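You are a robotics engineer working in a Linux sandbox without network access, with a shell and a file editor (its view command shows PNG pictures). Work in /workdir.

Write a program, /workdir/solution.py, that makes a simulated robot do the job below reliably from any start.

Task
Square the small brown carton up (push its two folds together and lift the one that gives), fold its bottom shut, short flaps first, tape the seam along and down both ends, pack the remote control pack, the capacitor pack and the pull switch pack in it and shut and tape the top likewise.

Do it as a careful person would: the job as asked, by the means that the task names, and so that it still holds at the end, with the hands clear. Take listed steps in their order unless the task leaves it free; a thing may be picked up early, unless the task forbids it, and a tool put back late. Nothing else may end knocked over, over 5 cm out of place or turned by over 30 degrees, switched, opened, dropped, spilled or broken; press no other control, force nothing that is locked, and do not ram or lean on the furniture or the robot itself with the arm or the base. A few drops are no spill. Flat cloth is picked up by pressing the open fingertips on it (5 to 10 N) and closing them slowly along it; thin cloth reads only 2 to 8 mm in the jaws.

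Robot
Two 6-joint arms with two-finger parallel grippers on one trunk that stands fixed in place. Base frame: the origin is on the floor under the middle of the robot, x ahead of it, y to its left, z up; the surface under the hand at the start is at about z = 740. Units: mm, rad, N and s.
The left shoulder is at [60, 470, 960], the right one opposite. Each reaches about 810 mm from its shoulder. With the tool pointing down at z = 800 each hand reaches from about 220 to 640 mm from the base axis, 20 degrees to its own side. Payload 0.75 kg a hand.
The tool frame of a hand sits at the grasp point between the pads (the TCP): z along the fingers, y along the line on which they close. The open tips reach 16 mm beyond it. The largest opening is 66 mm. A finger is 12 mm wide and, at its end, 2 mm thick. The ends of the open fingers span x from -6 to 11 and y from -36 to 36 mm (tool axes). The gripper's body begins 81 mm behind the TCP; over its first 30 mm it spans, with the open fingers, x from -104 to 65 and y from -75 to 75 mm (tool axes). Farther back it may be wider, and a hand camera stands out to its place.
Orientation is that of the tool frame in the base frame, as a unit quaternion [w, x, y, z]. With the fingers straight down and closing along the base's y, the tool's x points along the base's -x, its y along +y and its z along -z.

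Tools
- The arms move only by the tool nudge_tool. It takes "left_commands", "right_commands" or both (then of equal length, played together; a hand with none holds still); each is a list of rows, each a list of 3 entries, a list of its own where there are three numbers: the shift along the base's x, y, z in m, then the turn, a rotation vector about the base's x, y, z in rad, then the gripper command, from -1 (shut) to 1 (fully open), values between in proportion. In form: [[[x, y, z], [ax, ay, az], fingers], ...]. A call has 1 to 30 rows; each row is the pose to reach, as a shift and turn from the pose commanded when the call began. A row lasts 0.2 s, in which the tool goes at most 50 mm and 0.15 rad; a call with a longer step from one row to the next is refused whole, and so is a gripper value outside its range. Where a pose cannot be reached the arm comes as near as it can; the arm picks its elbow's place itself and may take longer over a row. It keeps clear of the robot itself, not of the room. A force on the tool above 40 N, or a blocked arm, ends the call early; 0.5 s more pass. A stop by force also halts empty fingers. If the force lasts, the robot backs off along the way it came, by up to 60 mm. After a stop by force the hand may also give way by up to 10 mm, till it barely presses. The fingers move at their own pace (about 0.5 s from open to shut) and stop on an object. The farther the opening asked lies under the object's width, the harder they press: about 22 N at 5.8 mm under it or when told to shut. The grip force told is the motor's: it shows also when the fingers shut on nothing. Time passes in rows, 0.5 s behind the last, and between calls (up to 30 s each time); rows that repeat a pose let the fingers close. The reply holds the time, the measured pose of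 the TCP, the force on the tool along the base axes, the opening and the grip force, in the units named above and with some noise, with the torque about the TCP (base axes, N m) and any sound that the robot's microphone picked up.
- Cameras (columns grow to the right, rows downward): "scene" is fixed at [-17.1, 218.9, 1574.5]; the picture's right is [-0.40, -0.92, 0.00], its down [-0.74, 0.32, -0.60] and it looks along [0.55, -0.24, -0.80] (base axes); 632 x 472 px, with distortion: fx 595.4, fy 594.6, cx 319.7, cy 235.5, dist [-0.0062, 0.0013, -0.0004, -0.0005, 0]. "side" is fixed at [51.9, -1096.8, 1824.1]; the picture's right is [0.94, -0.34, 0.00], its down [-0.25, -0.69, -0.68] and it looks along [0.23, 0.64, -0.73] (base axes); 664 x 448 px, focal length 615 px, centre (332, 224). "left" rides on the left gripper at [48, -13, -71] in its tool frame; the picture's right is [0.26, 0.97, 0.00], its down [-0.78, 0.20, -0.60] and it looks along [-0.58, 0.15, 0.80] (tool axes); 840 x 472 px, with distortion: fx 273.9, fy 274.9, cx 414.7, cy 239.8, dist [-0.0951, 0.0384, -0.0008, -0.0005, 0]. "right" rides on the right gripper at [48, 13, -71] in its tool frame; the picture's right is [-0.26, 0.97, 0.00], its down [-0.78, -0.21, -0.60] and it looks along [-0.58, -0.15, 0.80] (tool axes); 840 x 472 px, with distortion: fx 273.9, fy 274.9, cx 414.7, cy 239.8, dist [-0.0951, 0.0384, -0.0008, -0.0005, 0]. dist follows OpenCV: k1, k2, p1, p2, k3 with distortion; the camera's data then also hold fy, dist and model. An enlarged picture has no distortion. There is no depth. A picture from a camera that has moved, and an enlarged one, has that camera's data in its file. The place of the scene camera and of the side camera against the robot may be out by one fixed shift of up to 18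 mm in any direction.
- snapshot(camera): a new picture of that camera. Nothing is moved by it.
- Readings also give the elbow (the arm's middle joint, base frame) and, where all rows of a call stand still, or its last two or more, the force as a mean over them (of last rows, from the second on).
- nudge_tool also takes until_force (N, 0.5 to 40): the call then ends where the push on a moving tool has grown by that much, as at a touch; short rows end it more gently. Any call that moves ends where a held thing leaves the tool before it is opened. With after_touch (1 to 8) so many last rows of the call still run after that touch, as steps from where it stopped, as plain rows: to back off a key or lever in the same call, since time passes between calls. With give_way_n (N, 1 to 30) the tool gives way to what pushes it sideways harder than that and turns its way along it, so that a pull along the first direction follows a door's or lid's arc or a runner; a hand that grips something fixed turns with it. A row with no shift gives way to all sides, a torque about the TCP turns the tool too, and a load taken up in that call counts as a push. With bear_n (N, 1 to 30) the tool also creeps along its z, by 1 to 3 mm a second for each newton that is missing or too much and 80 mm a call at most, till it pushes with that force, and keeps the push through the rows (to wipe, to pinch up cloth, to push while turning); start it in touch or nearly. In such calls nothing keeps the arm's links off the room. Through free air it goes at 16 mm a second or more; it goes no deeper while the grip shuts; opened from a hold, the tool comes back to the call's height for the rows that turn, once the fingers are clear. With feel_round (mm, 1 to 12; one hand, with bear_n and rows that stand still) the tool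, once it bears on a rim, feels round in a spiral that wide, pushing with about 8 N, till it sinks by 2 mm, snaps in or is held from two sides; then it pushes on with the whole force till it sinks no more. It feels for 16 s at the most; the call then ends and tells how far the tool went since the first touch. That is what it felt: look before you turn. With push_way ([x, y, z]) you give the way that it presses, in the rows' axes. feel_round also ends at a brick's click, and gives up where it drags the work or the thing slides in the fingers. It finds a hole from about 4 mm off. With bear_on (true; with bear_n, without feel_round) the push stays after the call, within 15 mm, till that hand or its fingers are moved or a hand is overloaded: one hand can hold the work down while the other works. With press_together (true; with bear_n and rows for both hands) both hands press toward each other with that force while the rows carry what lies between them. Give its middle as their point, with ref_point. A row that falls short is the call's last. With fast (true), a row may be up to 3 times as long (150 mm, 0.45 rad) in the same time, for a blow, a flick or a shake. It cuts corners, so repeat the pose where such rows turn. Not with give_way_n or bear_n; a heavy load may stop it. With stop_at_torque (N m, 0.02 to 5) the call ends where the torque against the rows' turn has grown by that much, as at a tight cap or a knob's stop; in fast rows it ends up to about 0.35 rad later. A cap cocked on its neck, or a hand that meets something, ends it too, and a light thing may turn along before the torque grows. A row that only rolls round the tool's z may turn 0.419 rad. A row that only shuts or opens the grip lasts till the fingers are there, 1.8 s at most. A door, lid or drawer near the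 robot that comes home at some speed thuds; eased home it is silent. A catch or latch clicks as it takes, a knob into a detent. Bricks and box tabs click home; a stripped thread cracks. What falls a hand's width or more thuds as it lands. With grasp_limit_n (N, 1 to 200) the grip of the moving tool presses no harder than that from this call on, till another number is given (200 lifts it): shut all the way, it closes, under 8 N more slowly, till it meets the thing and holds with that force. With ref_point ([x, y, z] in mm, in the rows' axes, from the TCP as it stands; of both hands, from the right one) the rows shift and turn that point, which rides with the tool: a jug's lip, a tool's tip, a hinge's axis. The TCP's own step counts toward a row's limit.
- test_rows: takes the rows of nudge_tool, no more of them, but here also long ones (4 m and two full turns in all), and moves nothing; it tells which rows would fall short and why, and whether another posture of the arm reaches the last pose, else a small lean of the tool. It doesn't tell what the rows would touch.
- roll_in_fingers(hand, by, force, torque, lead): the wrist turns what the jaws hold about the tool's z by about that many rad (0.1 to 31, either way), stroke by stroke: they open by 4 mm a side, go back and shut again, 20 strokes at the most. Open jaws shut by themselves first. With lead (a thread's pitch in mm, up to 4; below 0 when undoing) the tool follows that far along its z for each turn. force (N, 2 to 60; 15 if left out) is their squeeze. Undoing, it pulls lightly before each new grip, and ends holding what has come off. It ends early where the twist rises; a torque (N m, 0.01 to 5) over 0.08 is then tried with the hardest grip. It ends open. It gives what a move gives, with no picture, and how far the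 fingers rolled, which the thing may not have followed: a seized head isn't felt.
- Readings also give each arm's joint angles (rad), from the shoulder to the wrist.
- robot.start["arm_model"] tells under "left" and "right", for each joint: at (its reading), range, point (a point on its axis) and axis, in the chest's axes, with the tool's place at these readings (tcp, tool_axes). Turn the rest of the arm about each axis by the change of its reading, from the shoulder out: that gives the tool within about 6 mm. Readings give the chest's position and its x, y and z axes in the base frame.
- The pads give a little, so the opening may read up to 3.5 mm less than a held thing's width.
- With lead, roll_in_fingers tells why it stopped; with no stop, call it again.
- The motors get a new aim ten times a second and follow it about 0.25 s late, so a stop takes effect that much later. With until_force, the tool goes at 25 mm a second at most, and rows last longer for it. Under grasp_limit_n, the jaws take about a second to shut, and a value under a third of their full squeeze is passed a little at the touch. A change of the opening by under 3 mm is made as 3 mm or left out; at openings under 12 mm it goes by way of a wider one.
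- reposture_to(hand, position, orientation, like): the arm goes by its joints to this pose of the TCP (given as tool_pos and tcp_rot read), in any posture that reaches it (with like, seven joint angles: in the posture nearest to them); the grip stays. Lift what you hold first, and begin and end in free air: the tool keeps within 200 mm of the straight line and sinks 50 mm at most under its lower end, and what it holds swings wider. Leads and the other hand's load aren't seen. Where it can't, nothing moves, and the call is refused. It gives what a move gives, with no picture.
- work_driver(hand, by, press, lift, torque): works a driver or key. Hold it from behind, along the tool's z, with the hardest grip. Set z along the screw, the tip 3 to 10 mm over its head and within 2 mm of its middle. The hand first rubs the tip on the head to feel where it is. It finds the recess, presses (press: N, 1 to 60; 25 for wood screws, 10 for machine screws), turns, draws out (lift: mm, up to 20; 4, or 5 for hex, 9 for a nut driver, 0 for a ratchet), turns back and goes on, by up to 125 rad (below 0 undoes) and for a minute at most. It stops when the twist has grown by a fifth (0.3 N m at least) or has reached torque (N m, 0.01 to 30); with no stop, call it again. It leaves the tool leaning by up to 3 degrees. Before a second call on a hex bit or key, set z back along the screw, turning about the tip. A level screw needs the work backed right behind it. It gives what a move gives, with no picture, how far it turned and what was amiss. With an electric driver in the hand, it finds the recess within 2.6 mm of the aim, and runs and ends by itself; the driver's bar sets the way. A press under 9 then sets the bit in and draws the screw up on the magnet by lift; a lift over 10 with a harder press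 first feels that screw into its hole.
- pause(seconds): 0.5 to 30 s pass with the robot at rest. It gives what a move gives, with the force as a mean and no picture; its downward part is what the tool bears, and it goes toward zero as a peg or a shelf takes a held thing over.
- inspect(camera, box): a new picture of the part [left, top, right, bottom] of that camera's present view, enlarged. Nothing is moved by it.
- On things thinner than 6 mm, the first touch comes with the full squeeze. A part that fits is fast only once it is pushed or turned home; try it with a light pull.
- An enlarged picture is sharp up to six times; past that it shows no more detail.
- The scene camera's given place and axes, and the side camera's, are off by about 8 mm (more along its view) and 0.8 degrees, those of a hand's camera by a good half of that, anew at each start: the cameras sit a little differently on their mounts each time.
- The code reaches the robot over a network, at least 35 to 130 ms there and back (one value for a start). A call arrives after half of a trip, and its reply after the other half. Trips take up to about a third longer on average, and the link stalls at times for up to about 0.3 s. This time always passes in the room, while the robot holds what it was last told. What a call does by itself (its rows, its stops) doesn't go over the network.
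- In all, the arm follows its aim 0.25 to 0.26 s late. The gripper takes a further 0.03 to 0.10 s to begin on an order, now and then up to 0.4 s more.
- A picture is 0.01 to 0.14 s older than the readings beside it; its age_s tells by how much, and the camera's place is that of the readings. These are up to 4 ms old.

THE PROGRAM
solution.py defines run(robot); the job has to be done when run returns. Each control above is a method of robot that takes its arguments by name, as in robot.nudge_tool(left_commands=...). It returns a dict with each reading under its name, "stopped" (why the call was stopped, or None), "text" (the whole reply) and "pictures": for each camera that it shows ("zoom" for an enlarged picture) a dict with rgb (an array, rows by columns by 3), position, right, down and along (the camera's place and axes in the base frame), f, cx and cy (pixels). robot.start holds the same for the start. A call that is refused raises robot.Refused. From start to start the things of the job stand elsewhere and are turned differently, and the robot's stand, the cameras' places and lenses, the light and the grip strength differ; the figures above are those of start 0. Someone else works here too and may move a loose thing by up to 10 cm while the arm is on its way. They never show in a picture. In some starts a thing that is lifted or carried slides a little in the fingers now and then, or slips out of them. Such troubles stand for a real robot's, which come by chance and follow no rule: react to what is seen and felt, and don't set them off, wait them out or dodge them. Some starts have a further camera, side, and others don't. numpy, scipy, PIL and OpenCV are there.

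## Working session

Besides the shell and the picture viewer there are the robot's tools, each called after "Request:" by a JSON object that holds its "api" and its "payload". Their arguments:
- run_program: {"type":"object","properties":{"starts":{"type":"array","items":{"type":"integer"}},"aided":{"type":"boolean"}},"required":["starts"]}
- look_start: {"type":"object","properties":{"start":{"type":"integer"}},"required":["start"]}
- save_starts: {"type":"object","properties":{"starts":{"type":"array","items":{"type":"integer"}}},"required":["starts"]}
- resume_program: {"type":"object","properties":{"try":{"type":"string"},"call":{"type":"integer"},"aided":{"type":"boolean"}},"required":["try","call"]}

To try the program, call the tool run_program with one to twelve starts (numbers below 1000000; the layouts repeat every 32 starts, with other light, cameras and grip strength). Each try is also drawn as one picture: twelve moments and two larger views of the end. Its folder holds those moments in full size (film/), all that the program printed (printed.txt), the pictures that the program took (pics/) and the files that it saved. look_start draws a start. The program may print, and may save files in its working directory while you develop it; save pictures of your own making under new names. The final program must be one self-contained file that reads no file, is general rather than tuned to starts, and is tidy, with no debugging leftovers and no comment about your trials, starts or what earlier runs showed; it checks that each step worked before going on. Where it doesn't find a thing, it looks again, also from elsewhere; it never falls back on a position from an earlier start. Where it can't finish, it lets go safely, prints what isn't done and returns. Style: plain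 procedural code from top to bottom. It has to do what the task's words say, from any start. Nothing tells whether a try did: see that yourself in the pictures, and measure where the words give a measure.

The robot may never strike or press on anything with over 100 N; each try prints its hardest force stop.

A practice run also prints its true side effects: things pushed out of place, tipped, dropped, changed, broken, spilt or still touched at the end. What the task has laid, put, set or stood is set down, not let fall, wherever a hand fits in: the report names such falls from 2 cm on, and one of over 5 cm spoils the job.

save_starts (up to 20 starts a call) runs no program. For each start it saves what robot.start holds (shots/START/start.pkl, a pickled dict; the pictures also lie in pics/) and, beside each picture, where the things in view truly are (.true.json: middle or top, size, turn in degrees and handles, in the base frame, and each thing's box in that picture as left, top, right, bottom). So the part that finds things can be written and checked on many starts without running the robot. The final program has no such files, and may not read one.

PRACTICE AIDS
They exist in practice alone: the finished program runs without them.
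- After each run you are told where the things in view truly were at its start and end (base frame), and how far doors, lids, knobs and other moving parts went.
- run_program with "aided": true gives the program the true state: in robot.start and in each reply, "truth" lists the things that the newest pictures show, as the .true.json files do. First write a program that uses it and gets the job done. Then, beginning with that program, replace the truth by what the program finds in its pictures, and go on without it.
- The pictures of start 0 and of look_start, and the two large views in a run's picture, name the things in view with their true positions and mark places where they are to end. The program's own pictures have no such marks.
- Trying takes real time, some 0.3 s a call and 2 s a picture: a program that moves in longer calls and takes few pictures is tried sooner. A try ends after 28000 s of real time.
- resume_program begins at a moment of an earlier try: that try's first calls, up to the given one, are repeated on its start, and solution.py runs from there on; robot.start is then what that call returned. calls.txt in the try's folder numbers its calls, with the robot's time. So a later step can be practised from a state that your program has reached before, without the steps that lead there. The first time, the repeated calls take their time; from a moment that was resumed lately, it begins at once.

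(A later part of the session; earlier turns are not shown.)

```bash
cd /workdir && for f in gunlib boxlib steps turn fill; do echo "## $f"; cat dev/$f.py; done
```

```text
## gunlib
from scipy.optimize import least_squares
ROLLER = V(139.5, -47.5, 0)
def gun(tag=''):
    """true pose of the gun, kept in the left tool frame"""
    t = S['T']['red tape gun']; s = S['left']
    if 'red tape gun' not in S['seen']: print('      gun not seen'); return
    c = V(*t['centre']); d = V(*t['handles'][0]) - c
    R0 = s['R'] @ S['gR'] if 'gR' in S else rz(t['yaw'])
    def res(w):
        R = rv(w) @ R0
        return np.r_[R @ V(-93.6, -16.5, 0) - d, 2*(np.degrees(np.arccos(np.clip(R[2, 2], -1, 1))) - t['tilt']), 80*np.cross(R[:, 0], az(t['yaw']))[2], .5*w]
    o = least_squares(res, V(.01, .01, .01)); R = rv(o.x) @ R0
    S['gR'] = s['R'].T @ R; S['gp'] = s['R'].T @ (c - s['p']); g = S['gR']
    if tag is not None: print('      gun', tag, 'beta %.0f pry %.1f lean %.1f' % (np.degrees(np.arctan2(g[2, 0], -g[2, 2])), np.degrees(np.arcsin(g[1, 0])), np.degrees(np.arcsin(g[1, 2]))), 'tcp in gun', f1(-g.T @ S['gp']), 'roller', f1(c + R @ ROLLER), 'axis', np.round(R[:, 2], 2), 'res %.1f' % np.sqrt(2*o.cost), 'w', s['w'])
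def gunpose(P, t, lean):
    """roller at P, travel along t, nose down, handle leaning forward by lean degrees"""
    e = -Z*cosd(lean) - t*sind(lean); k = np.cross(Z, t); G = np.column_stack([e, np.cross(k, e), k])
    R = G @ S['gR'].T
    return P - G @ ROLLER - R @ S['gp'], R
def nominal(beta=41):
    S['gR'] = V([cosd(beta), 0, sind(beta)], [0, -1, 0], [sind(beta), 0, -cosd(beta)]).T; S['gp'] = -S['gR'] @ V(-43, -16.5, -7); S['holding'] = 1
def hold(c, t, s, up, F=0, w=1, d=0, a=60, tl=42):
    """right hand, open, one tip on each long flap"""
    k = np.cross(Z, t); R = tilt(rz(a) @ t, tl, 180)
    return (c + t*s + k*d + Z*(53 + 4 + up) - R @ V(0, 0, 16), R, w, -Z*F)
## boxlib
def carton():
    T = S['T']; f = T['c']; c = V(*f['centre']); u = az(f['yaw']); t = -u if u[1] < 0 else u; k = np.cross(Z, t)
    return c - k*76.6, t, k
def longpt(c, t, sg, ang, r, up=0, s=0):
    """point on the outer face of a long flap; sg +1 = left"""
    k = np.cross(Z, t)
    return c + t*s + k*sg*76.6 + Z*50.5 + r*(Z*cosd(ang) - k*sg*sind(ang)) + (3 + up)*(Z*sind(ang) + k*sg*cosd(ang))
## steps
def place(c1, psi):
    c, t, k = carton()
    def pinch(c, t, up, g):
        k = np.cross(Z, t); return (c + k*76.6 + Z*(127-50+up), frame(-Z, -k), g)
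    jump('left', *pinch(c, t, 90, .3)); trim('left')
    path(left=[pinch(c, t, 0, .3)], step=15); trim('left'); go('left', g=-1, hold=1)
    path(left=[pinch(V(*c1, c[2]), az(psi), 1, -1)], step=10, astep=.06, hold=1)
    go('left', g=.3, hold=1); by('left', Z*90); st('placed'); tr()
def shorts():
    c, t, k = carton()
    def tip(sg, ang, r, up=0):
        P = c + t*sg*110 + Z*47.5 + r*(Z*cosd(ang) - t*sg*sind(ang)) + (3 + up)*(Z*sind(ang) + t*sg*cosd(ang))
        R = tilt(-t*sg, 15, -90); P = P - R[:, 0]*12; R = rv(np.cross(R[:, 0], Z)*np.radians(-7)) @ R
        return (P - R @ V(0, 0, 16), R, -1)
    for h, sg in (('left', 1), ('right', -1)): jump(h, *tip(sg, 60, 45, 60))
    both([tip(sg, 60, 42) for sg in (1, -1)]); trim('left', 'right')
    both(*[[tip(sg, a, 42) for sg in (1, -1)] for a in np.linspace(70, 150, 7)], step=12)
    call('pause', seconds=15); tr()
    both(*[[tip(sg, a, 42) for sg in (1, -1)] for a in np.linspace(148, 60, 5)], [tip(sg, 60, 45, 100) for sg in (1, -1)], step=15)
def longs():
    c, t, k = carton()
    RL = tilt(-k, 30, 180); RR = tilt(rz(55) @ t, 38, 180)
    def L(ang, r=55, up=0, F=0): return (longpt(c, t, 1, ang, r, up) - RL @ V(0, 0, 16), RL, -1, -F*(k*cosd(ang) + Z*sind(ang)))
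    def Rr(ang, r=55, up=0, F=0): return (longpt(c, t, -1, ang, r, up+2, 0) - RR @ V(0, 0, 16), RR, -1, F*(k*cosd(ang) - Z*sind(ang)))
    jump('left', *L(0, 110, 40)); jump('right', *Rr(0, 110, 40))
    both((L(0, 55, 25), Rr(0, 55, 25))); trim('left', 'right')
    both(*[(L(a, F=F), Rr(a, F=F)) for a, F in ((0, 0), (5, 5), (15, 9), (30, 9))], step=5)
    both(*[(L(a, F=F), Rr(a, F=F)) for a, F in ((45, 8), (60, 8), (75, 8), (90, 9))], step=6)
    call('pause', seconds=10); tr()
    both(*[(L(a), Rr(a)) for a in (70, 50, 30)], step=10)
    path(left=[(S['left']['cp'] + V(0, 60, 70),)], right=[(S['right']['cp'] + V(0, -30, 70),)])
def take_gun():
    G = S['T']['red tape gun']; g = V(*G['centre']); e = az(G['yaw']); n = np.cross(Z, e)
    P = g - e*42 - n*16.5; P[2] = 762; R = frame(-Z, -n)
    jump('left', P + Z*150, R, .6)
    go('left', P + Z*50); trim('left')
    go('left', P, step=12); trim('left'); go('left', g=-1, hold=2, grasp_limit_n=13); gun()
    by('left', Z*135, step=12); gun()
    go('left', g=-1, hold=3, grasp_limit_n=200)
    by('left', Z*100, step=20); gun()
    if globals().get('DRY'): nominal(48)
    S['left'].update(at=S['gp'] + S['gR'] @ ROLLER, load=3.4, cg=S['gp'] + S['gR'] @ V(25, 0, -5))
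    go('left', *gunpose(V(400, 330, 900), az(90), 0), joint=True); go('left', *gunpose(V(260, 230, 980), az(50), 0)); gun()
def G(s, z, lean, Fs=0, Fz=0, d=0, yaw=0, **kw):
    c, t, k = S['ctk']; K = np.column_stack([t, k, Z]); T = S['T']
    p, R = gunpose(c + t*s + Z*z + k*d, rz(yaw) @ t, lean); go('left', p, R, None, t*Fs + Z*Fz, **{'step': 8, **kw})
    if globals().get('DRY'): return
    s_ = S['left']; g0 = S['gR'], S['gp']; gun(None); c2, t2, _ = carton(); g = S['gR']
    print(f"[{S['n']}] want", s, z, lean, 'roller', f1((s_['p'] + s_['R'] @ (S['gp'] + g @ ROLLER) - c2) @ K), 'F', np.round(s_['F'] @ K), 'b%.0f p%.1f' % (np.degrees(np.arctan2(g[2, 0], -g[2, 2])), np.degrees(np.arcsin(g[1, 0]))), 'e%.0f' % (-g.T @ S['gp'])[0], 'w', s_['w'], 'box', f1((c2 - c) @ K), round(np.degrees(np.arcsin(t2 @ k))), 'FB %.0f FT %.0f' % (T['c front bottom']['now'], T['c front top']['now']))
    S['gR'], S['gp'] = g0
def press_flaps(s=60):
    c, t, k = carton()
    go('right', *hold(c, t, s, 70, a=25)); trim('right')
    path(right=[hold(c, t, s, u, F, a=a) for u, F, a in ((35, 0, 25), (22, 3, 32), (8, 7, 44), (0, 10, 50), (0, 12, 50))], step=8); st(); tr()
def blade(A):
    s_ = S['left']; g0 = S['gR'], S['gp']; gun(None); c, t, k = S['ctk']; K = np.column_stack([t, Z])
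    W = lambda x: (s_['p'] + s_['R'] @ (S['gp'] + S['gR'] @ x) - c) @ K
    r, b, o = W(ROLLER), W(V(128, -21.5, 0)), W(V(34, 14, 0)); e = s_['R'] @ S['gR'][:, 0] @ K; S['gR'], S['gp'] = g0
    d = r - A; L = np.linalg.norm(d); ph = np.arctan2(-d[1], d[0]) + np.arcsin(min(1, 12/L)); n = V(-np.sin(ph), -np.cos(ph))
    print('      lean %.0f phi %.0f span %.0f blade' % (np.degrees(np.arctan2(-e[0], -e[1])), np.degrees(ph), np.sqrt(max(0, L*L-144))), f1(b), 'into %.1f' % ((b - A) @ n), 'roll-edge %.0f' % np.linalg.norm(o - V(112.5, 53.3)))
def put_gun(g, yaw):
    e = az(yaw); n = np.cross(Z, e); R = frame(-Z, -n); N = g + e*145 - n*16.5; N[2] = 741
    arc = lambda b, up=0: (N - e*(195*cosd(b) - 16*sind(b)) + Z*(195*sind(b) + 16*cosd(b) + up), R)
    go('left', *gunpose(V(400, 330, 930), az(90), 0), joint=True)
    go('left', *arc(46, 60), joint=True); go('left', *arc(46, 10), step=12); gun()
    S['left'].update(at=O, load=1.5)
    path(left=[arc(b) for b in (46, 40, 30)], step=8, grasp_limit_n=13); gun(); st(); S['left']['load'] = 0
    path(left=[arc(b) for b in (20, 10, 0)], step=8, hold=1); gun(); st()
    go('left', g=.5, hold=2, grasp_limit_n=200); S['holding'] = 0; by('left', Z*150); print(S['T']['red tape gun'])
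def clamp(xy, psi, a, F=0, d=0, up=0):
    M = rz(psi - 90) @ ry(a); o, t, w = M.T; out = []
    zc = 740 + 78*abs(cosd(a)) + (127*sind(a) if a > 0 else -54*sind(a)) + up
    sw = np.interp(a, [-90, -60, -30, 0, 30, 60, 90], [30, 20, 8, 0, -5, -12, -20 - (90 - psi)/6])
    for sg in (1, -1):
        z = -sg*t*cosd(sw) - o*sind(sw); R = frame(z, np.cross(z, -o*sg)); tip = V(5.5*np.sign(sw)*sg*min(1, abs(sw)/5), 0, 16)
        out.append((V(*xy, zc) + t*sg*(111.7 + d) + o*15 + w*14 - R @ tip, R, .7, -t*sg*F))
    return out
def flip(xy):
    c, t, k = carton(); psi = np.degrees(np.arctan2(t[1], t[0])); c = c[:2]
    for h, p in zip(HANDS, clamp(c, psi, 90, 0, 35, 130)): jump(h, *p, flip=h == 'right')
    both(clamp(c, psi, 90, 0, 20)); trim('left', 'right')
    both(clamp(c, psi, 90), clamp(c, psi, 90, 8), step=6, hold=1)
    both(*[clamp(c + (xy - c)*u, psi + (90 - psi)*u, 90, 8, 0, 2) for u in np.linspace(0, 1, 7)], step=15, qstep=.08)
    for a0 in (90, 45, 0, -45): both(*[clamp(xy, 90, a, 8, 0, 2) for a in np.linspace(a0, a0 - 45, 6)], step=15, qstep=.08)
    both(clamp(xy, 90, -90, 8), clamp(xy, 90, -90), clamp(xy, 90, -90, 0, 20, 5), clamp(xy, 90, -90, 0, 40, 150), step=12)
def rel(tag=''):
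    c, t, k = carton(); K = np.column_stack([t, k, Z]); T = S['T']
    print('  ', tag, 'c', f1(c), 'psi %.0f' % np.degrees(np.arctan2(t[1], t[0])), 'dz', T['c left wall']['centre'][2] - T['c right wall']['centre'][2], T['c']['centre'][2] - T['c back wall']['centre'][2], *[f"{h[0]} {f1((S[h]['p'] + S[h]['R'] @ V(0, 0, 16) - c) @ K)} F{np.round(S[h]['F'] @ K)}" for h in HANDS])
def b2(*ps, tag='', **k):
    l, r = zip(*ps); path(left=list(l), right=list(r), **k); rel(tag)
## turn
def body():
    T = S['T']; P = {n: V(*T[n]['centre']) for n in ('c', 'c back wall', 'c left wall', 'c right wall')}
    t = unit(P['c left wall'] - P['c right wall']); t = t if t[1] > 0 else -t
    return (P['c left wall'] + P['c right wall'])/2, np.degrees(np.arctan2(t[1], t[0]))
def tell(tag=''):
    T = S['T']; c, psi = body(); t = az(psi); K = np.column_stack([t, np.cross(Z, t), Z])
    print('  ', tag, 'c', f1(c), 'psi %.0f tilt %.0f RW %.0f' % (psi, T['c']['tilt'], T['c right wall']['now']), 'dz', T['c left wall']['centre'][2] - T['c right wall']['centre'][2], *[f"{h[0]} {np.round((S[h]['p'] + S[h]['R'] @ V(0, 0, 16) - c) @ K)} F{np.round(S[h]['F'] @ K)}" for h in HANDS], [n for n in ('c left wall', 'c right wall') if n not in S['seen']])
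def b3(*ps, tag='', **k):
    l, r = zip(*ps); path(left=list(l), right=list(r), **k)
    if not globals().get('DRY'): tell(tag)
def cage(xy, psi, z, d=0, F=0):
    t = az(psi); k = np.cross(Z, t); out = []
    for sg in (1, -1):
        b = sg*unit(t + k); R = tilt(-b, 20)
        out.append((V(*xy, z) + sg*(t*113.3 + k*78.3) - b*(27 - d) - R @ V(0, 0, 16), R, 1, -b*F))
    return out
def shove(xy, psi, xy1, psi1, top=920):
    for h, p in zip(HANDS, cage(xy, psi, top + 50, 15)): jump(h, *p)
    trim('left', 'right')
    b3(cage(xy, psi, top - 35, 15), cage(xy, psi, top - 35, 0), step=12, tag='caged')
    b3(*[cage(xy + (xy1 - xy)*u, psi + (psi1 - psi)*u, top - 35) for u in np.linspace(0, 1, 7)], step=12, hold=1, tag='turned')
    b3(cage(xy1, psi1, top - 35, 15), cage(xy1, psi1, top + 50, 15), step=20, tag='off')
def grip(xy, psi, a, roll, po, pw, F=0, d=0, up=0, sw=6, lo=54):
    """a: 0 lying, 90 upside down, -90 upright; roll: big camera from straight up toward +x"""
    M = rz(psi - 90) @ ry(a); o, t, w = M.T; out = []
    zc = 740 + 78*abs(cosd(a)) + (127*sind(a) if a > 0 else -lo*sind(a)) + up
    u = rz(psi - 90) @ ry(roll) @ Z
    for sg in (1, -1):
        R = rv(np.cross(-sg*t, -Z)*np.radians(sw)) @ frame(-sg*t, np.cross(-sg*t, -u))
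        out.append((V(*xy, zc) + t*sg*(113.3 + d) + o*po + w*pw - R @ V(0, 0, 16), R, .2, -t*sg*F))
    return out
def quarter(xy, psi, a0, a1, r0, po, pw, F=8, first=True, **kw):
    g = lambda a, *x, **k: grip(xy, psi, a, r0 + a - a0, po, pw, *x, **{**kw, **k})
    if first:
        for h, p in zip(HANDS, g(a0, 0, 30, 120)): jump(h, *p, flip=True)
    b3(g(a0, 0, 20), qstep=.15); trim('left', 'right')
    b3(g(a0), g(a0, F), step=6, hold=1, tag='clamp')
    b3(g(a0, F, 0, 12), step=6, tag='lift')
    for u0 in (0, .5): b3(*[g(a0 + (a1 - a0)*u, F, 0, 12) for u in np.linspace(u0, u0 + .5, 5)], step=15, qstep=.1, tag='roll')
    b3(g(a1, F), g(a1), g(a1, 0, 20, 5), step=6, tag='down')
## fill
def flaps(tag=''):
    T = S['T']; c, psi = body()
    print('  ', tag, f1(c), round(psi), 'tilt', T['c']['tilt'], [f"{T['c %s top' % n]['now']:.0f}" + '?'*('c %s top' % n not in S['seen']) for n in ('left', 'right', 'front', 'back')], *[f"{h[0]} e{np.round(S[h]['p'] - S[h]['cp'])} F{np.round(S[h]['F'])}" for h in HANDS])
def b4(*ps, tag='', **k):
    l, r = zip(*ps); path(left=list(l), right=list(r), **k)
    if not globals().get('DRY'): flaps(tag)
def spread(long, top=120, wait=6):
    c, psi = body(); t = az(psi); k = np.cross(Z, t)
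    def tip(sg, a, r=52, up=0, F=0):
        n = sg*(k if long else t); m = Z*sind(a) - n*cosd(a)
        R = tilt(-sg*t, 35) if long else tilt(-sg*t, 3, -90)
        return (c + n*(76.6 if long else 111.7) + Z*(50.5 if long else 47.5) + r*(Z*cosd(a) + n*sind(a)) + (4 + up)*m - R @ V(0, 0, 16), R, -1, -F*m)
    two = lambda *a, **k: [tip(sg, *a, **k) for sg in (1, -1)]
    for h, p in zip(HANDS, two(0, 125, 14)): jump(h, *p)
    trim('left', 'right'); b4(two(0, 52, 14), step=15, tag='in')
    for a0, a1 in ((0, 45), (45, 90), (90, top)): b4(*[two(a, F=min(7, a/8)) for a in np.linspace(a0, a1, 4)], step=8, tag=a1)
    call('pause', seconds=wait)
    b4(*[two(a, up=u) for a, u in ((100, 0), (80, 5), (60, 10), (40, 20))], two(0, 125, 10), step=15, tag='off')
    path(left=[(S['left']['cp'] + t*90,)], right=[(S['right']['cp'] - t*90,)])
PACKS = {'remote control pack': (125, 50, 30), 'capacitor pack': (75, 52, 38), 'pull switch pack': (85, 46, 34)}

def drag(h, xy, psi1):
    c, psi = body(); sg = 1 if h == 'left' else -1
    def pinch(c, psi, up, g):
        t = az(psi); R = rv(t*np.radians(-15)) @ frame(-Z, t); return (c + t*sg*111.7 + Z*(123 - 40 + up), R, g)
    jump(h, *pinch(c, psi, 75, .3)); trim(h)
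    path(**{h: [pinch(c, psi, 0, .3)]}, step=15); trim(h); go(h, g=-1, hold=1, grasp_limit_n=200)
    path(**{h: [pinch(V(*xy, c[2]), psi1, 1, -1)]}, step=10, astep=.06, hold=1)
    go(h, g=.3, hold=1); by(h, Z*80)
    if globals().get('DRY'): S['T']['c left wall']['centre'] = V(*xy, c[2]) + az(psi1)*111; S['T']['c right wall']['centre'] = V(*xy, c[2]) - az(psi1)*111
    else: flaps('dragged')
def pack(n, slot, h, b, g, off, lim=200):
    T = S['T']; L, W, H = PACKS[n]; sg = 1 if h == 'right' else -1
    def grasp():
        p = V(*T[n]['centre']); e = az(T[n]['yaw']); e = e*np.sign(e[1])
        R = rv(e*np.radians(-g)) @ tilt(e*sg, b); P = p - e*sg*off; P[2] = 740 + H - 16; return P - R @ V(0, 0, 16), R
    P, R = grasp(); jump(h, P + Z*170 - R[:, 2]*30, R, 1)
    for i in range(3):
        P, R = grasp(); print('  a', T[n]['centre'], n in S['seen']); go(h, P + Z*50 - R[:, 2]*10, R, 1); trim(h); print('  b', T[n]['centre'], n in S['seen'])
        if np.linalg.norm(grasp()[0] - P) > 3: continue
        go(h, P, step=12); print('  c', T[n]['centre'], n in S['seen']); trim(h)
        go(h, g=-1, hold=2, grasp_limit_n=lim); st('grip', [h]); by(h, Z*60, step=12)
        if S[h]['w'] > 30 or globals().get('DRY'): break
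    def where(tag):
        if not globals().get('DRY'): print('     ', tag, T[n]['centre'], T[n]['yaw'], T[n]['tilt'], n in S['seen'], 'w', S[h]['w'], 'tcp', f1(S[h]['p']), 'F', np.round(S[h]['F']), 'c', f1(body()[0]), round(body()[1]), T['c']['tilt'])
    where('up'); c, psi = body(); t = az(psi); k = np.cross(Z, t)
    R1 = rv(t*np.radians(12*np.sign(slot[1]))) @ tilt(t*sg, 22); Q = c + t*(slot[0] - sg*(off + 6)) + k*slot[1] + Z*3
    go(h, V(P[0] - 30, P[1] - 10*sg, 965), rv(t*np.radians(-g)) @ tilt(t*sg, 22)); go(h, Q + Z*185, R1); go(h, Q + Z*70); trim(h); where('over')
    for z in (20, 0): go(h, Q + Z*z, step=10); where(z)
    go(h, g=(W + 7)/33 - 1, hold=2); where('open'); by(h, Z*165, step=20); where('out')

def shorts2(wait=12):
    c, psi = body(); t = az(psi)
    def tip(sg, ang, r, up=0, F=0):
        n = Z*sind(ang) + t*sg*cosd(ang); P = c + t*sg*110 + Z*47.5 + r*(Z*cosd(ang) - t*sg*sind(ang)) + (3 + up)*n
        R = tilt(-t*sg, 15, -90); P = P - R[:, 0]*12; R = rv(np.cross(R[:, 0], Z)*np.radians(-7)) @ R
        return (P - R @ V(0, 0, 16), R, -1, -F*n)
    two = lambda *a: [tip(sg, *a) for sg in (1, -1)]
    for h, p in zip(HANDS, two(0, 115, 30)): jump(h, *p)
    b4(two(0, 58, 22), tag='at'); trim('left', 'right')
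    b4(*[two(a, r, 0, F) for a, r, F in ((0, 58, 0), (5, 58, 2), (10, 58, 4), (20, 57, 4), (30, 55, 4), (45, 52, 4))], step=3.5, tag='45')
    b4(*[two(a, r, 0, 4) for a, r in ((60, 48), (80, 45), (100, 42), (120, 42), (135, 42), (146, 42))], step=7, tag='in')
    call('pause', seconds=wait); b4(two(146, 42), tag='held')
    b4(*[two(a, 42) for a in np.linspace(148, 60, 5)], two(60, 45, 100), step=15, tag='out')
def longs2(a0=0, wait=8):
    c, psi = body(); t = az(psi); k = np.cross(Z, t)
    def tip(sg, ang, r=55, up=0, F=0):
        more = np.interp(ang, [-45, 0], [14, 0]); R = tilt(rz(-45) @ -k, 42 + more, 0) if sg > 0 else tilt(rz(55) @ t, 38 + more, 180); a = max(ang, -35)
        P = longpt(c, t, sg, a, r, up + 2*(sg < 0)) + longpt(c, t, sg, ang, 76) - longpt(c, t, sg, a, 76)
        return (P - R @ V(0, 0, 16), R, -1, -F*(k*sg*cosd(a) + Z*sind(a)))
    two = lambda *a, **k: [tip(sg, *a, **k) for sg in (1, -1)]
    for h, p in zip(HANDS, two(a0, 55, 25)): jump(h, p[0] + Z*70, p[1], -1)
    b4(two(a0, 55, 25), tag='at'); trim('left', 'right')
    if a0 < 0:
        b4(*[two(a, F=F) for a, F in ((a0, 0), (-65, 3), (-50, 4), (-35, 4))], step=7, tag='raise')
        b4(*[two(a, F=F) for a, F in ((-20, 5), (0, 5))], step=7, tag='up')
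    b4(*[two(a, F=F) for a, F in ((0, 5*(a0 < 0)), (5, 6), (15, 9), (30, 9))], step=5, tag='30')
    b4(*[two(a, F=F) for a, F in ((45, 8), (60, 8), (75, 8), (90, 9))], step=6, tag='90')
    call('pause', seconds=wait)
    b4(*[two(a) for a in (70, 50, 30)], step=10, tag='off')
    path(left=[(S['left']['cp'] + V(0, 60, 70),)], right=[(S['right']['cp'] + V(0, -30, 70),)])

def seal():
    c, psi = body(); t = az(psi); k = np.cross(Z, t); S['ctk'] = c, t, k
    press_flaps(70)
    S['box'] = (c - Z*(c[2] - 740 - 53)/2, np.column_stack([t, k, Z]), V(113, 78, (c[2] - 740 + 53)/2))
    if not globals().get('DRY'): c, psi = body(); t = az(psi); k = np.cross(Z, t); S['ctk'] = c, t, k
    path(left=[gunpose(c - t*160 + k*130 + Z*(946 - c[2]), t, 0), gunpose(c - t*155 + Z*70, t, 0), gunpose(c - t*150 + Z*5, t, 0)]); trim('left'); st(); gun(); mark('t')
    G(-134, 5, 0); G(-128, 5, 0, 4); G(-128, 5, 0, 8); G(-128, 15, 0, 8); G(-128, 35, 0, 7); G(-128, 50, 0, 5.5)
    G(-128, 58, 0, 4); G(-127, 70, 0, 2); G(-115, 72, 3, 2); G(-100, 68, 6, 2, -2); G(-90, 65, 8, 2, -5)
    G(-82, 65, 8, 2, -5)
    path(right=[hold(c, t, 78, 40, a=45), hold(c, t, 80, 90, a=25, d=-120)], step=15)
    G(0, 65, 15, 2, -5); G(40, 65, 20, 2, -5); G(75, 65, 30, 2, -5)
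    path(right=[hold(c, t, 60, 90, a=25, d=-140), hold(c, t, -70, 60, a=30, d=-120, tl=30), hold(c, t, -80, 25, a=30, tl=25, d=-20), hold(c, t, -80, 0, 0, a=30, tl=25, d=-20), hold(c, t, -80, 0, 12, a=30, tl=25, d=-20)], step=20); st()
    G(100, 65, 44, 2, -5); G(113, 65, 52, 2, -4); G(122, 61, 54, 0, -4); G(126, 50, 54, -4, -3); G(126, 35, 54, -6, -2); G(126, 24, 54, -6)
    for s, z, l in ((126, 24, 44), (126, 24, 38), (126, 24, 32), (128, 24, 26)):
        G(s, z, l, -5)
        if 'snap' in S['r'].get('text', ''): break
    G(160, 30, 30); G(170, 80, 30)
    path(left=[(S['left']['cp'] + V(0, 40, 50),)], right=[(S['right']['cp'] + V(0, -60, 80), None, None, O)])
def carton():
    c, psi = body(); t = az(psi); return c, t, np.cross(Z, t)
```

```bash
cd /workdir && for f in e9 e11 e24 e25 e26 e29 e33 e36 e38; do echo "## $f"; cat dev/$f.py; done; for f in tools/*.sh tools/dry.py tools/body.py tools/env.py; do echo "## $f"; cat $f; done
```

```text
## e9
def run(robot):
    init(robot, 24); T = S['T']; TL = 24
    c = V(*T['c']['centre']); u = rz(T['c']['yaw']) @ X; c[2] = 740
    A = c - u*110; C = c + u*260
    def L(P, t, F):
        R = tilt(u, t); return (P + Z*11*sind(t) - R @ FRONT, R, -1, F)
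    def Rr(P, F, t=11):
        R = tilt(-u, t); return (P - R @ FRONT, R, -1, F)
    path(left=[L(A-u*10+Z*60,TL,O)], right=[Rr(C+u*10+Z*60,O)], joint=True)
    path(left=[L(A-u*7+Z*10,TL,O), L(A-u*7-Z*1,TL,O), L(A-u*7-Z*1,TL,-Z*7)], right=[Rr(C+u*10+Z*12,O), Rr(C+u*10+Z*4,O), Rr(C+u*10+Z*4,O)], step=8); trim('right'); st('down')
    A = A - u*7; C = C - u*7; A[2] = corner('left')[2] - 11*sind(TL); print(A)
    path(right=[Rr(C+Z*3-u*6,-u*4)], step=5); st()
    path(left=[L(A-Z*1,TL,u*f-Z*7) for f in (0,8,16,21)], right=[Rr(C+Z*3-u*2,-u*f) for f in (8,14,20,24)], step=4, hold=1); st(); tr()
    def pose(th, rho, F, t):
        B = C - u*150*(cosd(min(th-rho, 85)) + np.interp(th,[0,32,85],[0,.152,0]) if th>32 else 1); a = B - u*220*cosd(rho) + Z*220*sind(rho); cc = B + 150*(u*cosd(th-rho) + Z*sind(th-rho))
        d = unit(cc-a); dz = min(10, th/4)
        return L(a + Z*np.interp(th,[20,45],[-1.5,3]) - u*3*sind(th-rho), t, u*F*(d@u) + Z*F*d[2]*(rho>0) - Z*np.interp(th,[6,32],[7,0])), Rr(cc - Z*dz + u*3*sind(th-rho), -d*F, np.interp(th,[10,60],[11,4]))
    def step(th, rho, F, t):
        l, r = pose(th, rho, F, t); path(left=[l], right=[r], step=10)
        D = np.linalg.norm(corner('left')-corner('right'))
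        st((int(th), int(rho), round(D))); tr()
        if th > 15 and T['c right wall']['now'] < 4: raise SystemExit
    for th, F in ((6,23),(12,21),(20,17),(32,14),(45,11),(58,9),(72,8),(85,7)): step(th, 0, F, TL+max(0,th-48)*.73)
    look('scene', c+Z*60+u*120, 450); mark('a')
    for top in (20, 35, 50):
        for rho in np.arange(5, top+1, 15): step(85+rho, rho, 6, 51)
        if top == 50: look('scene', c+Z*60+u*120, 450)
        l, r = pose(85+top/2, top/2, 3, 51); l2, r2 = pose(85, 0, 0, 51); path(left=[l, l2], right=[r, r2], step=10); st('back'); tr()
        if top > 20:
            by('right', u*60, step=10); st('off'); tr()
            path(left=[l2], right=[r2], step=10)
    mark('b')
## e11
def run(robot):
    init(robot, resume='/workdir/runs/025_start24/a.pkl'); T = S['T']; TL = 24
    u = -Y; C = V(378, 115, 740) + u*253
    def L(P, t, F):
        R = tilt(u, t); return (P + Z*11*sind(t) - R @ FRONT, R, -1, F)
    def Rr(P, F, t=11):
        R = tilt(-u, t); return (P - R @ FRONT, R, -1, F)
    def pose(th, rho, F, t):
        B = C - u*150*cosd(85); a = B - u*220*cosd(rho) + Z*220*sind(rho); cc = B + 150*(u*cosd(th-rho) + Z*sind(th-rho))
        d = unit(cc-a); dz = 14
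        return L(a + Z*3 - u*3*sind(th-rho), t, u*F*(d@u) + Z*F*d[2]*(rho>0)), Rr(cc - Z*dz + u*3*sind(th-rho), -d*F, np.interp(rho,[0,25,55],[4,12,30]))
    def step(*ps):
        l, r = zip(*[pose(*p) for p in ps]); path(left=list(l), right=list(r), step=12)
        D = np.linalg.norm(corner('left')-corner('right'))
        st((ps[-1][:2], round(D))); tr()
    step(*[(85+r, r, 6, 51+r*.1) for r in (10, 20, 30, 40)])
    for r in (50, 56, 61): step((85+r, r, 6, 51+r*.1))
    look('scene', C+Z*100-u*60, 450)
    step(*[(85+r, r, F, 51+r*.1) for r, F in ((50,5),(40,4),(30,3),(20,2),(10,1),(0,0))])
    path(left=[(S['left']['cp']-u*40+Z*10,)], right=[(S['right']['cp']+u*50,)], step=10); st('off'); tr()
    call('pause', seconds=5); tr()
    look('scene', C+Z*100-u*60, 450)
    mark('b')
## e24
def run(robot):
    init(robot, resume='/workdir/runs/044_start24/a.pkl'); T = S['T']
    take_gun(); press_flaps()
    S['ctk'] = c, t, k = carton(); S['box'] = (c - Z*37, np.column_stack([t, k, Z]), V(113, 78, 90))
    path(left=[gunpose(c - t*160 + k*130 + Z*80, t, 0), gunpose(c - t*150 + Z*5, t, 0)]); trim('left'); st(); gun(); tr()
    mark('b')
    G(-134, 5, 0)
    for F in (0, 2, 4, 6, 8, 10): G(-128, 5, 0, F)
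    look('side', c - t*113, 160)
    G(-128, 25, 0, 8); G(-128, 45, 0, 8); look('side', c - t*113 + Z*30, 160)
    G(-128, 53, 0, 7); G(-125, 62, 0, 5, -4); G(-116, 65, 0, 2, -7); G(-100, 65, 0, 0, -8); look('side', c - t*113 + Z*30, 200)
    mark('c')
## e25
def run(robot):
    init(robot, resume='/workdir/runs/046_start24/b.pkl'); T = S['T']
    c, t, k = S['ctk']
    G(-134, 5, 0)
    for F in (2, 4): G(-128, 5, 0, F)
    G(-128, 25, 0, 4); G(-128, 45, 0, 4); G(-128, 58, 0, 4); G(-127, 70, 0, 2); look('side', c - t*113 + Z*30, 160)
    G(-115, 72, 3, 2); G(-100, 68, 6, 2, -2); G(-90, 65, 8, 2, -5); look('side', c - t*113 + Z*30, 200)
    G(-60, 65, 10, 2, -5); G(-30, 65, 12, 2, -5)
    mark('c')
    path(right=[hold(c, t, 65, 40, a=45), hold(c, t, 100, 100, a=25, d=-60)], step=12); st(); tr(); look('side', c + Z*30, 300)
    G(0, 65, 15, 2, -5); G(40, 65, 20, 2, -5); G(80, 65, 30, 2, -5); look('side', c + Z*30, 300); look('scene', c + Z*30, 300)
    mark('d')
## e26
def run(robot):
    init(robot, resume='/workdir/runs/047_start24/d.pkl'); T = S['T']
    c, t, k = S['ctk']; S['box'] = (c - Z*37, np.column_stack([t, k, Z]), V(113, 78, 90))
    path(right=[hold(c, t, 60, 90, a=25, d=-140), hold(c, t, -70, 60, a=30, d=-120, tl=30), hold(c, t, -80, 25, a=30, tl=25, d=-20), hold(c, t, -80, 0, 0, a=30, tl=25, d=-20), hold(c, t, -80, 0, 12, a=30, tl=25, d=-20)], step=20); st()
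    G(100, 65, 44, 2, -5); G(113, 65, 52, 2, -4); G(122, 61, 54, 0, -4); G(126, 50, 54, -4, -3); look('scene', c + t*113 + Z*30, 200)
    G(126, 35, 54, -6, -2); G(126, 15, 54, -6, -2); look('scene', c + t*113 + Z*10, 200)
    mark('e')
    G(126, 0, 54, -6, -2); G(128, -10, 48, -4, -2); G(129, -12, 42, -4, -2); look('scene', c + t*113 + Z*10, 200)
    G(131, -14, 36, -4, -2); G(134, -15, 30, -4, -2); look('scene', c + t*113 + Z*10, 200)
    G(160, 0, 30); G(170, 60, 30); look('scene', c + t*113 + Z*10, 260); look('side', c + Z*30, 300)
    mark('f')
## e29
def run(robot):
    init(robot, resume='/workdir/runs/049_start24/e.pkl'); T = S['T']
    c, t, k = S['ctk']; A = V(112.5, 20)
    G(126, 24, 54, -6); blade(A)
    for s, z, l in ((126, 24, 44), (126, 24, 38), (126, 24, 32), (128, 24, 26), (130, 24, 20), (132, 24, 12)):
        G(s, z, l, -5); blade(A)
        if 'snap' in S['r']['text']: break
    look('scene', c + t*113 + Z*10, 200)
    G(160, 30, 30); G(170, 60, 30)
    look('scene', c + t*113 + Z*10, 260)
    mark('f')
## e33
def run(robot):
    init(robot, resume='/workdir/runs/052_start24/a.pkl'); T = S['T']; xy = V(365, 0)
    c, psi = body()
    shove(c[:2], psi, xy, 90); mark('a')
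    c, psi = (V(*xy, 0), 90) if globals().get('DRY') else body()
    quarter(c[:2], psi, 90, 0, 90, 0, 20); mark('b')
    c, psi = (V(*xy, 0), 90) if globals().get('DRY') else body()
    quarter(c[:2], psi, 0, -90, 90, 30, 25, first=False); mark('c')
    look('side', V(340, 20, 820), 450)
## e36
def run(robot):
    init(robot, resume='/workdir/runs/057_start24/a.pkl'); T = S['T']; S['box'] = None
    go('left', V(330, 340, 980))
    pack('remote control pack', (25, -32), 'right', 30, 12, 35, 14)
    pack('capacitor pack', (60, 33), 'right', 22, 8, 12, 10)
    pack('pull switch pack', (-37, 33), 'right', 22, 0, -20, 10)
    go('right', V(330, -300, 980)); look('side', V(340, 40, 820), 400)
    drag('left', (335, 25), 42); mark('a')
    shorts2(); mark('b'); longs2(-77); mark('c'); look('side', V(340, 40, 820), 400)
## e38
def run(robot):
    init(robot, resume='/workdir/runs/058_start24/a.pkl'); T = S['T']; S['box'] = None
    shorts2(); mark('a'); longs2(-77); mark('b')
    take_gun(); seal(); mark('c')
    put_gun(V(418, 355, 769), 10); go('right', V(330, -350, 980))
    look('side', V(340, 20, 820), 300); look('scene', V(340, 20, 820), 300)
## tools/last.sh
#!/bin/bash
cd /workdir; R=$(ls -d runs/* | sort -t/ -k2 -n | tail -1); echo $R; cat $R/log.txt | cut -c1-330; cat $R/printed.txt | tail -15
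## tools/mk.sh
#!/bin/bash
cd /workdir; cat dev/lib0.py dev/kin.py dev/cam.py dev/lib1.py "$@" > solution.py; python3 -m py_compile solution.py && echo ok
## tools/res.sh
#!/bin/bash
# res.sh N [cols] [width]: latest log, short, and a montage of its last N pictures
cd /workdir; tools/last.sh | sed 's/LW=[0-9]* BW=[0-9]* //; s/LT=.*//; s/roller \[[^]]*\] axis.*res//' | cut -c1-${W:-170}; R=$(ls -d runs/* | sort -t/ -k2 -n | tail -1); rm -f view/a.png
[ "$1" != "" ] && python3 tools/mont.py view/a.png ${2:-3} ${3:-520} $(ls $R/pics/*.png | tail -$1)
exit 0
## tools/dry.py
import sys, os
exec(open('/workdir/tools/env.py').read()); exec(open('/workdir/tools/body.py').read()); exec(open('/workdir/dev/lib1.py').read())
for f in sys.argv[1:]: exec(open(f).read())
DRY = True
class Rb: start = {}
def call(name, **k): S['n'] += 1; return {'stopped': None}
snap = look = tr = st = trim = sync = lambda *a, **k: None
def mark(n): print('-- mark', n)
def gun(*a): pass
def check(h, a, D):
    if D > 604 or np.any(a < QLO) or np.any(a > QHI): S['lim'] = f'LIMIT {h} {np.round(a,2)} {D:.0f}'
def play(rows, **k):
    n = len(next(iter(rows.values()))); g = 999; o = {h: [] for h in rows}
    for i in range(n):
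        for h in rows: S[h]['a'], S[h]['g'], S[h]['push'] = rows[h][i]
        P = {h: armpts(h, S[h]['a'], 33*(1+S[h]['g']), False) for h in HANDS}
        if S.get('holding'):
            p, R = fk('left', S['left']['a']); P['left'] = np.vstack([P['left'], p + (S['gp'] + GUNPTS @ S['gR'].T) @ R.T])
        g = min(g, gap(P['left'], P['right']))
        for h in rows:
            a = S[h]['a']; pts = fk(h, a, True)[3]; q = P[h]; st_ = q[(q[:, 0] < 150) & (abs(q[:, 1]) < 330)]
            o[h].append(np.r_[q[:, 2].min()-740, st_[:, 2].min()-833 if len(st_) else 99, np.linalg.norm(pts[3]-pts[0]), np.degrees(a[3:]), boxdist(q, *S['box']) if S.get('box') else 99])
    s = f"L{sys._getframe(2).f_lineno if sys._getframe(2).f_code.co_name not in ('go','by') else sys._getframe(3).f_lineno} n{n} gap {g:.0f}"
    for h in rows:
        S[h]['cp'], S[h]['cR'] = S[h]['p'], S[h]['R'] = fk(h, S[h]['a']); A = np.array(o[h]); lo, hi = A.min(0), A.max(0)
        s += f" | {h[0]} tab {lo[0]:.0f}" + (f" stand {lo[1]:.0f}" if lo[1] < 60 else '') + (f" box {lo[6]:.0f}" if lo[6] < 30 else '') + f" D {lo[2]:.0f}..{hi[2]:.0f} J4 {A[0,3]:.0f}>{A[-1,3]:.0f} J5 {lo[4]:.0f}..{hi[4]:.0f} J6 {A[0,5]:.0f}>{A[-1,5]:.0f}"
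    print(s, S.pop('lim', ''))
    return {'stopped': None}
run(Rb)
## tools/body.py
from scipy.spatial import cKDTree
def boxpts(lo, hi, d=12):
    ax = [np.linspace(a, b, max(2, int(np.ceil((b-a)/d))+1)) for a, b in zip(lo, hi)]
    g = np.stack(np.meshgrid(*ax, indexing='ij'), -1).reshape(-1, 3)
    return g[np.any((np.abs(g-lo) < 1e-6) | (np.abs(g-hi) < 1e-6), 1)]
def handpts(h, w, tips=True):
    sg = 1 if h == 'right' else -1
    P = [boxpts(V(-40,-77,-105), V(15,77,-75)), boxpts(V(-40,-35,-200), V(25,35,-105)), boxpts(V(-115,-22,-140), V(-65,22,-95)), boxpts(V(-70,-18,-150), V(-40,18,-120)), boxpts(V(42,13*sg-8,-84), V(58,13*sg+8,-66))]
    for z in np.linspace(16 if tips else -5, -70, 9):
        f = min(1, (16-z)/73)
        for s in (-1, 1):
            P.append([[x, s*(w/2+y), z] for x in np.linspace(-5.5-26*f, 5.5+12.5*f, 3) for y in (6*f, 2.3+31*f)])
    return np.vstack(P)
def tube(a, b, r):
    d = unit(b-a); e1 = unit(np.cross(d, V(.1,.2,1))); e2 = np.cross(d, e1)
    return np.array([a+(b-a)*t+r*(np.cos(p)*e1+np.sin(p)*e2) for t in np.linspace(0,1,12) for p in np.arange(8)*np.pi/4])
def armpts(h, a, w=66, tips=True):
    p, R, J, pts = fk(h, a, True)
    return np.vstack([p + handpts(h, w, tips) @ R.T, tube(pts[2], pts[3], 36), tube(pts[0], pts[2], 42)])
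GUNPTS = np.vstack([boxpts(V(-154,-27,-15), V(-24,-6,15)), [[34+54*np.cos(p), 14+54*np.sin(p), z] for p in np.arange(24)*np.pi/12 for z in (-29,0,24)], [[141+12*np.cos(p), -47.5+12*np.sin(p), z] for p in np.arange(8)*np.pi/4 for z in (-29,0,24)], [[e, n, -29] for e, n in ((-40,-35),(-40,25),(20,-40),(80,-45),(110,-10))]])
def gap(A, B): return cKDTree(A).query(B)[0].min()
def boxdist(P, c, R, half):
    d = np.abs((P-c) @ R) - half
    return (np.linalg.norm(np.maximum(d, 0), axis=1) + np.minimum(d.max(1), 0)).min()
## tools/env.py
import os, sys, pickle, builtins
os.chdir('/tmp')
exec(open('/workdir/dev/lib0.py').read()); exec(open('/workdir/dev/kin.py').read()); exec(open('/workdir/dev/cam.py').read())
os.chdir('/workdir')
print = builtins.print
np.set_printoptions(precision=2, suppress=True, linewidth=200)
import json, glob
def loadpic(f):
    c = json.load(open(f[:-4] + '.json')); c = {k: (np.array(v, float) if isinstance(v, list) else v) for k, v in c.items()}
    c['rgb'] = cv2.imread(f)[:, :, ::-1].copy(); return c
def shot(s):
    d = pickle.load(open(f'/workdir/shots/{s}/start.pkl', 'rb')); T = {}
    for f in glob.glob(f'/workdir/shots/{s}/pics/*.true.json'):
        for t in json.load(open(f))['things']: T[t['name'].replace('small brown carton', 'c').replace(' flap', '')] = t
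    return d, T
def show(im, name='a'): cv2.imwrite(f'/workdir/view/{name}.png', np.ascontiguousarray(im[:, :, ::-1] if im.ndim == 3 else im))
```

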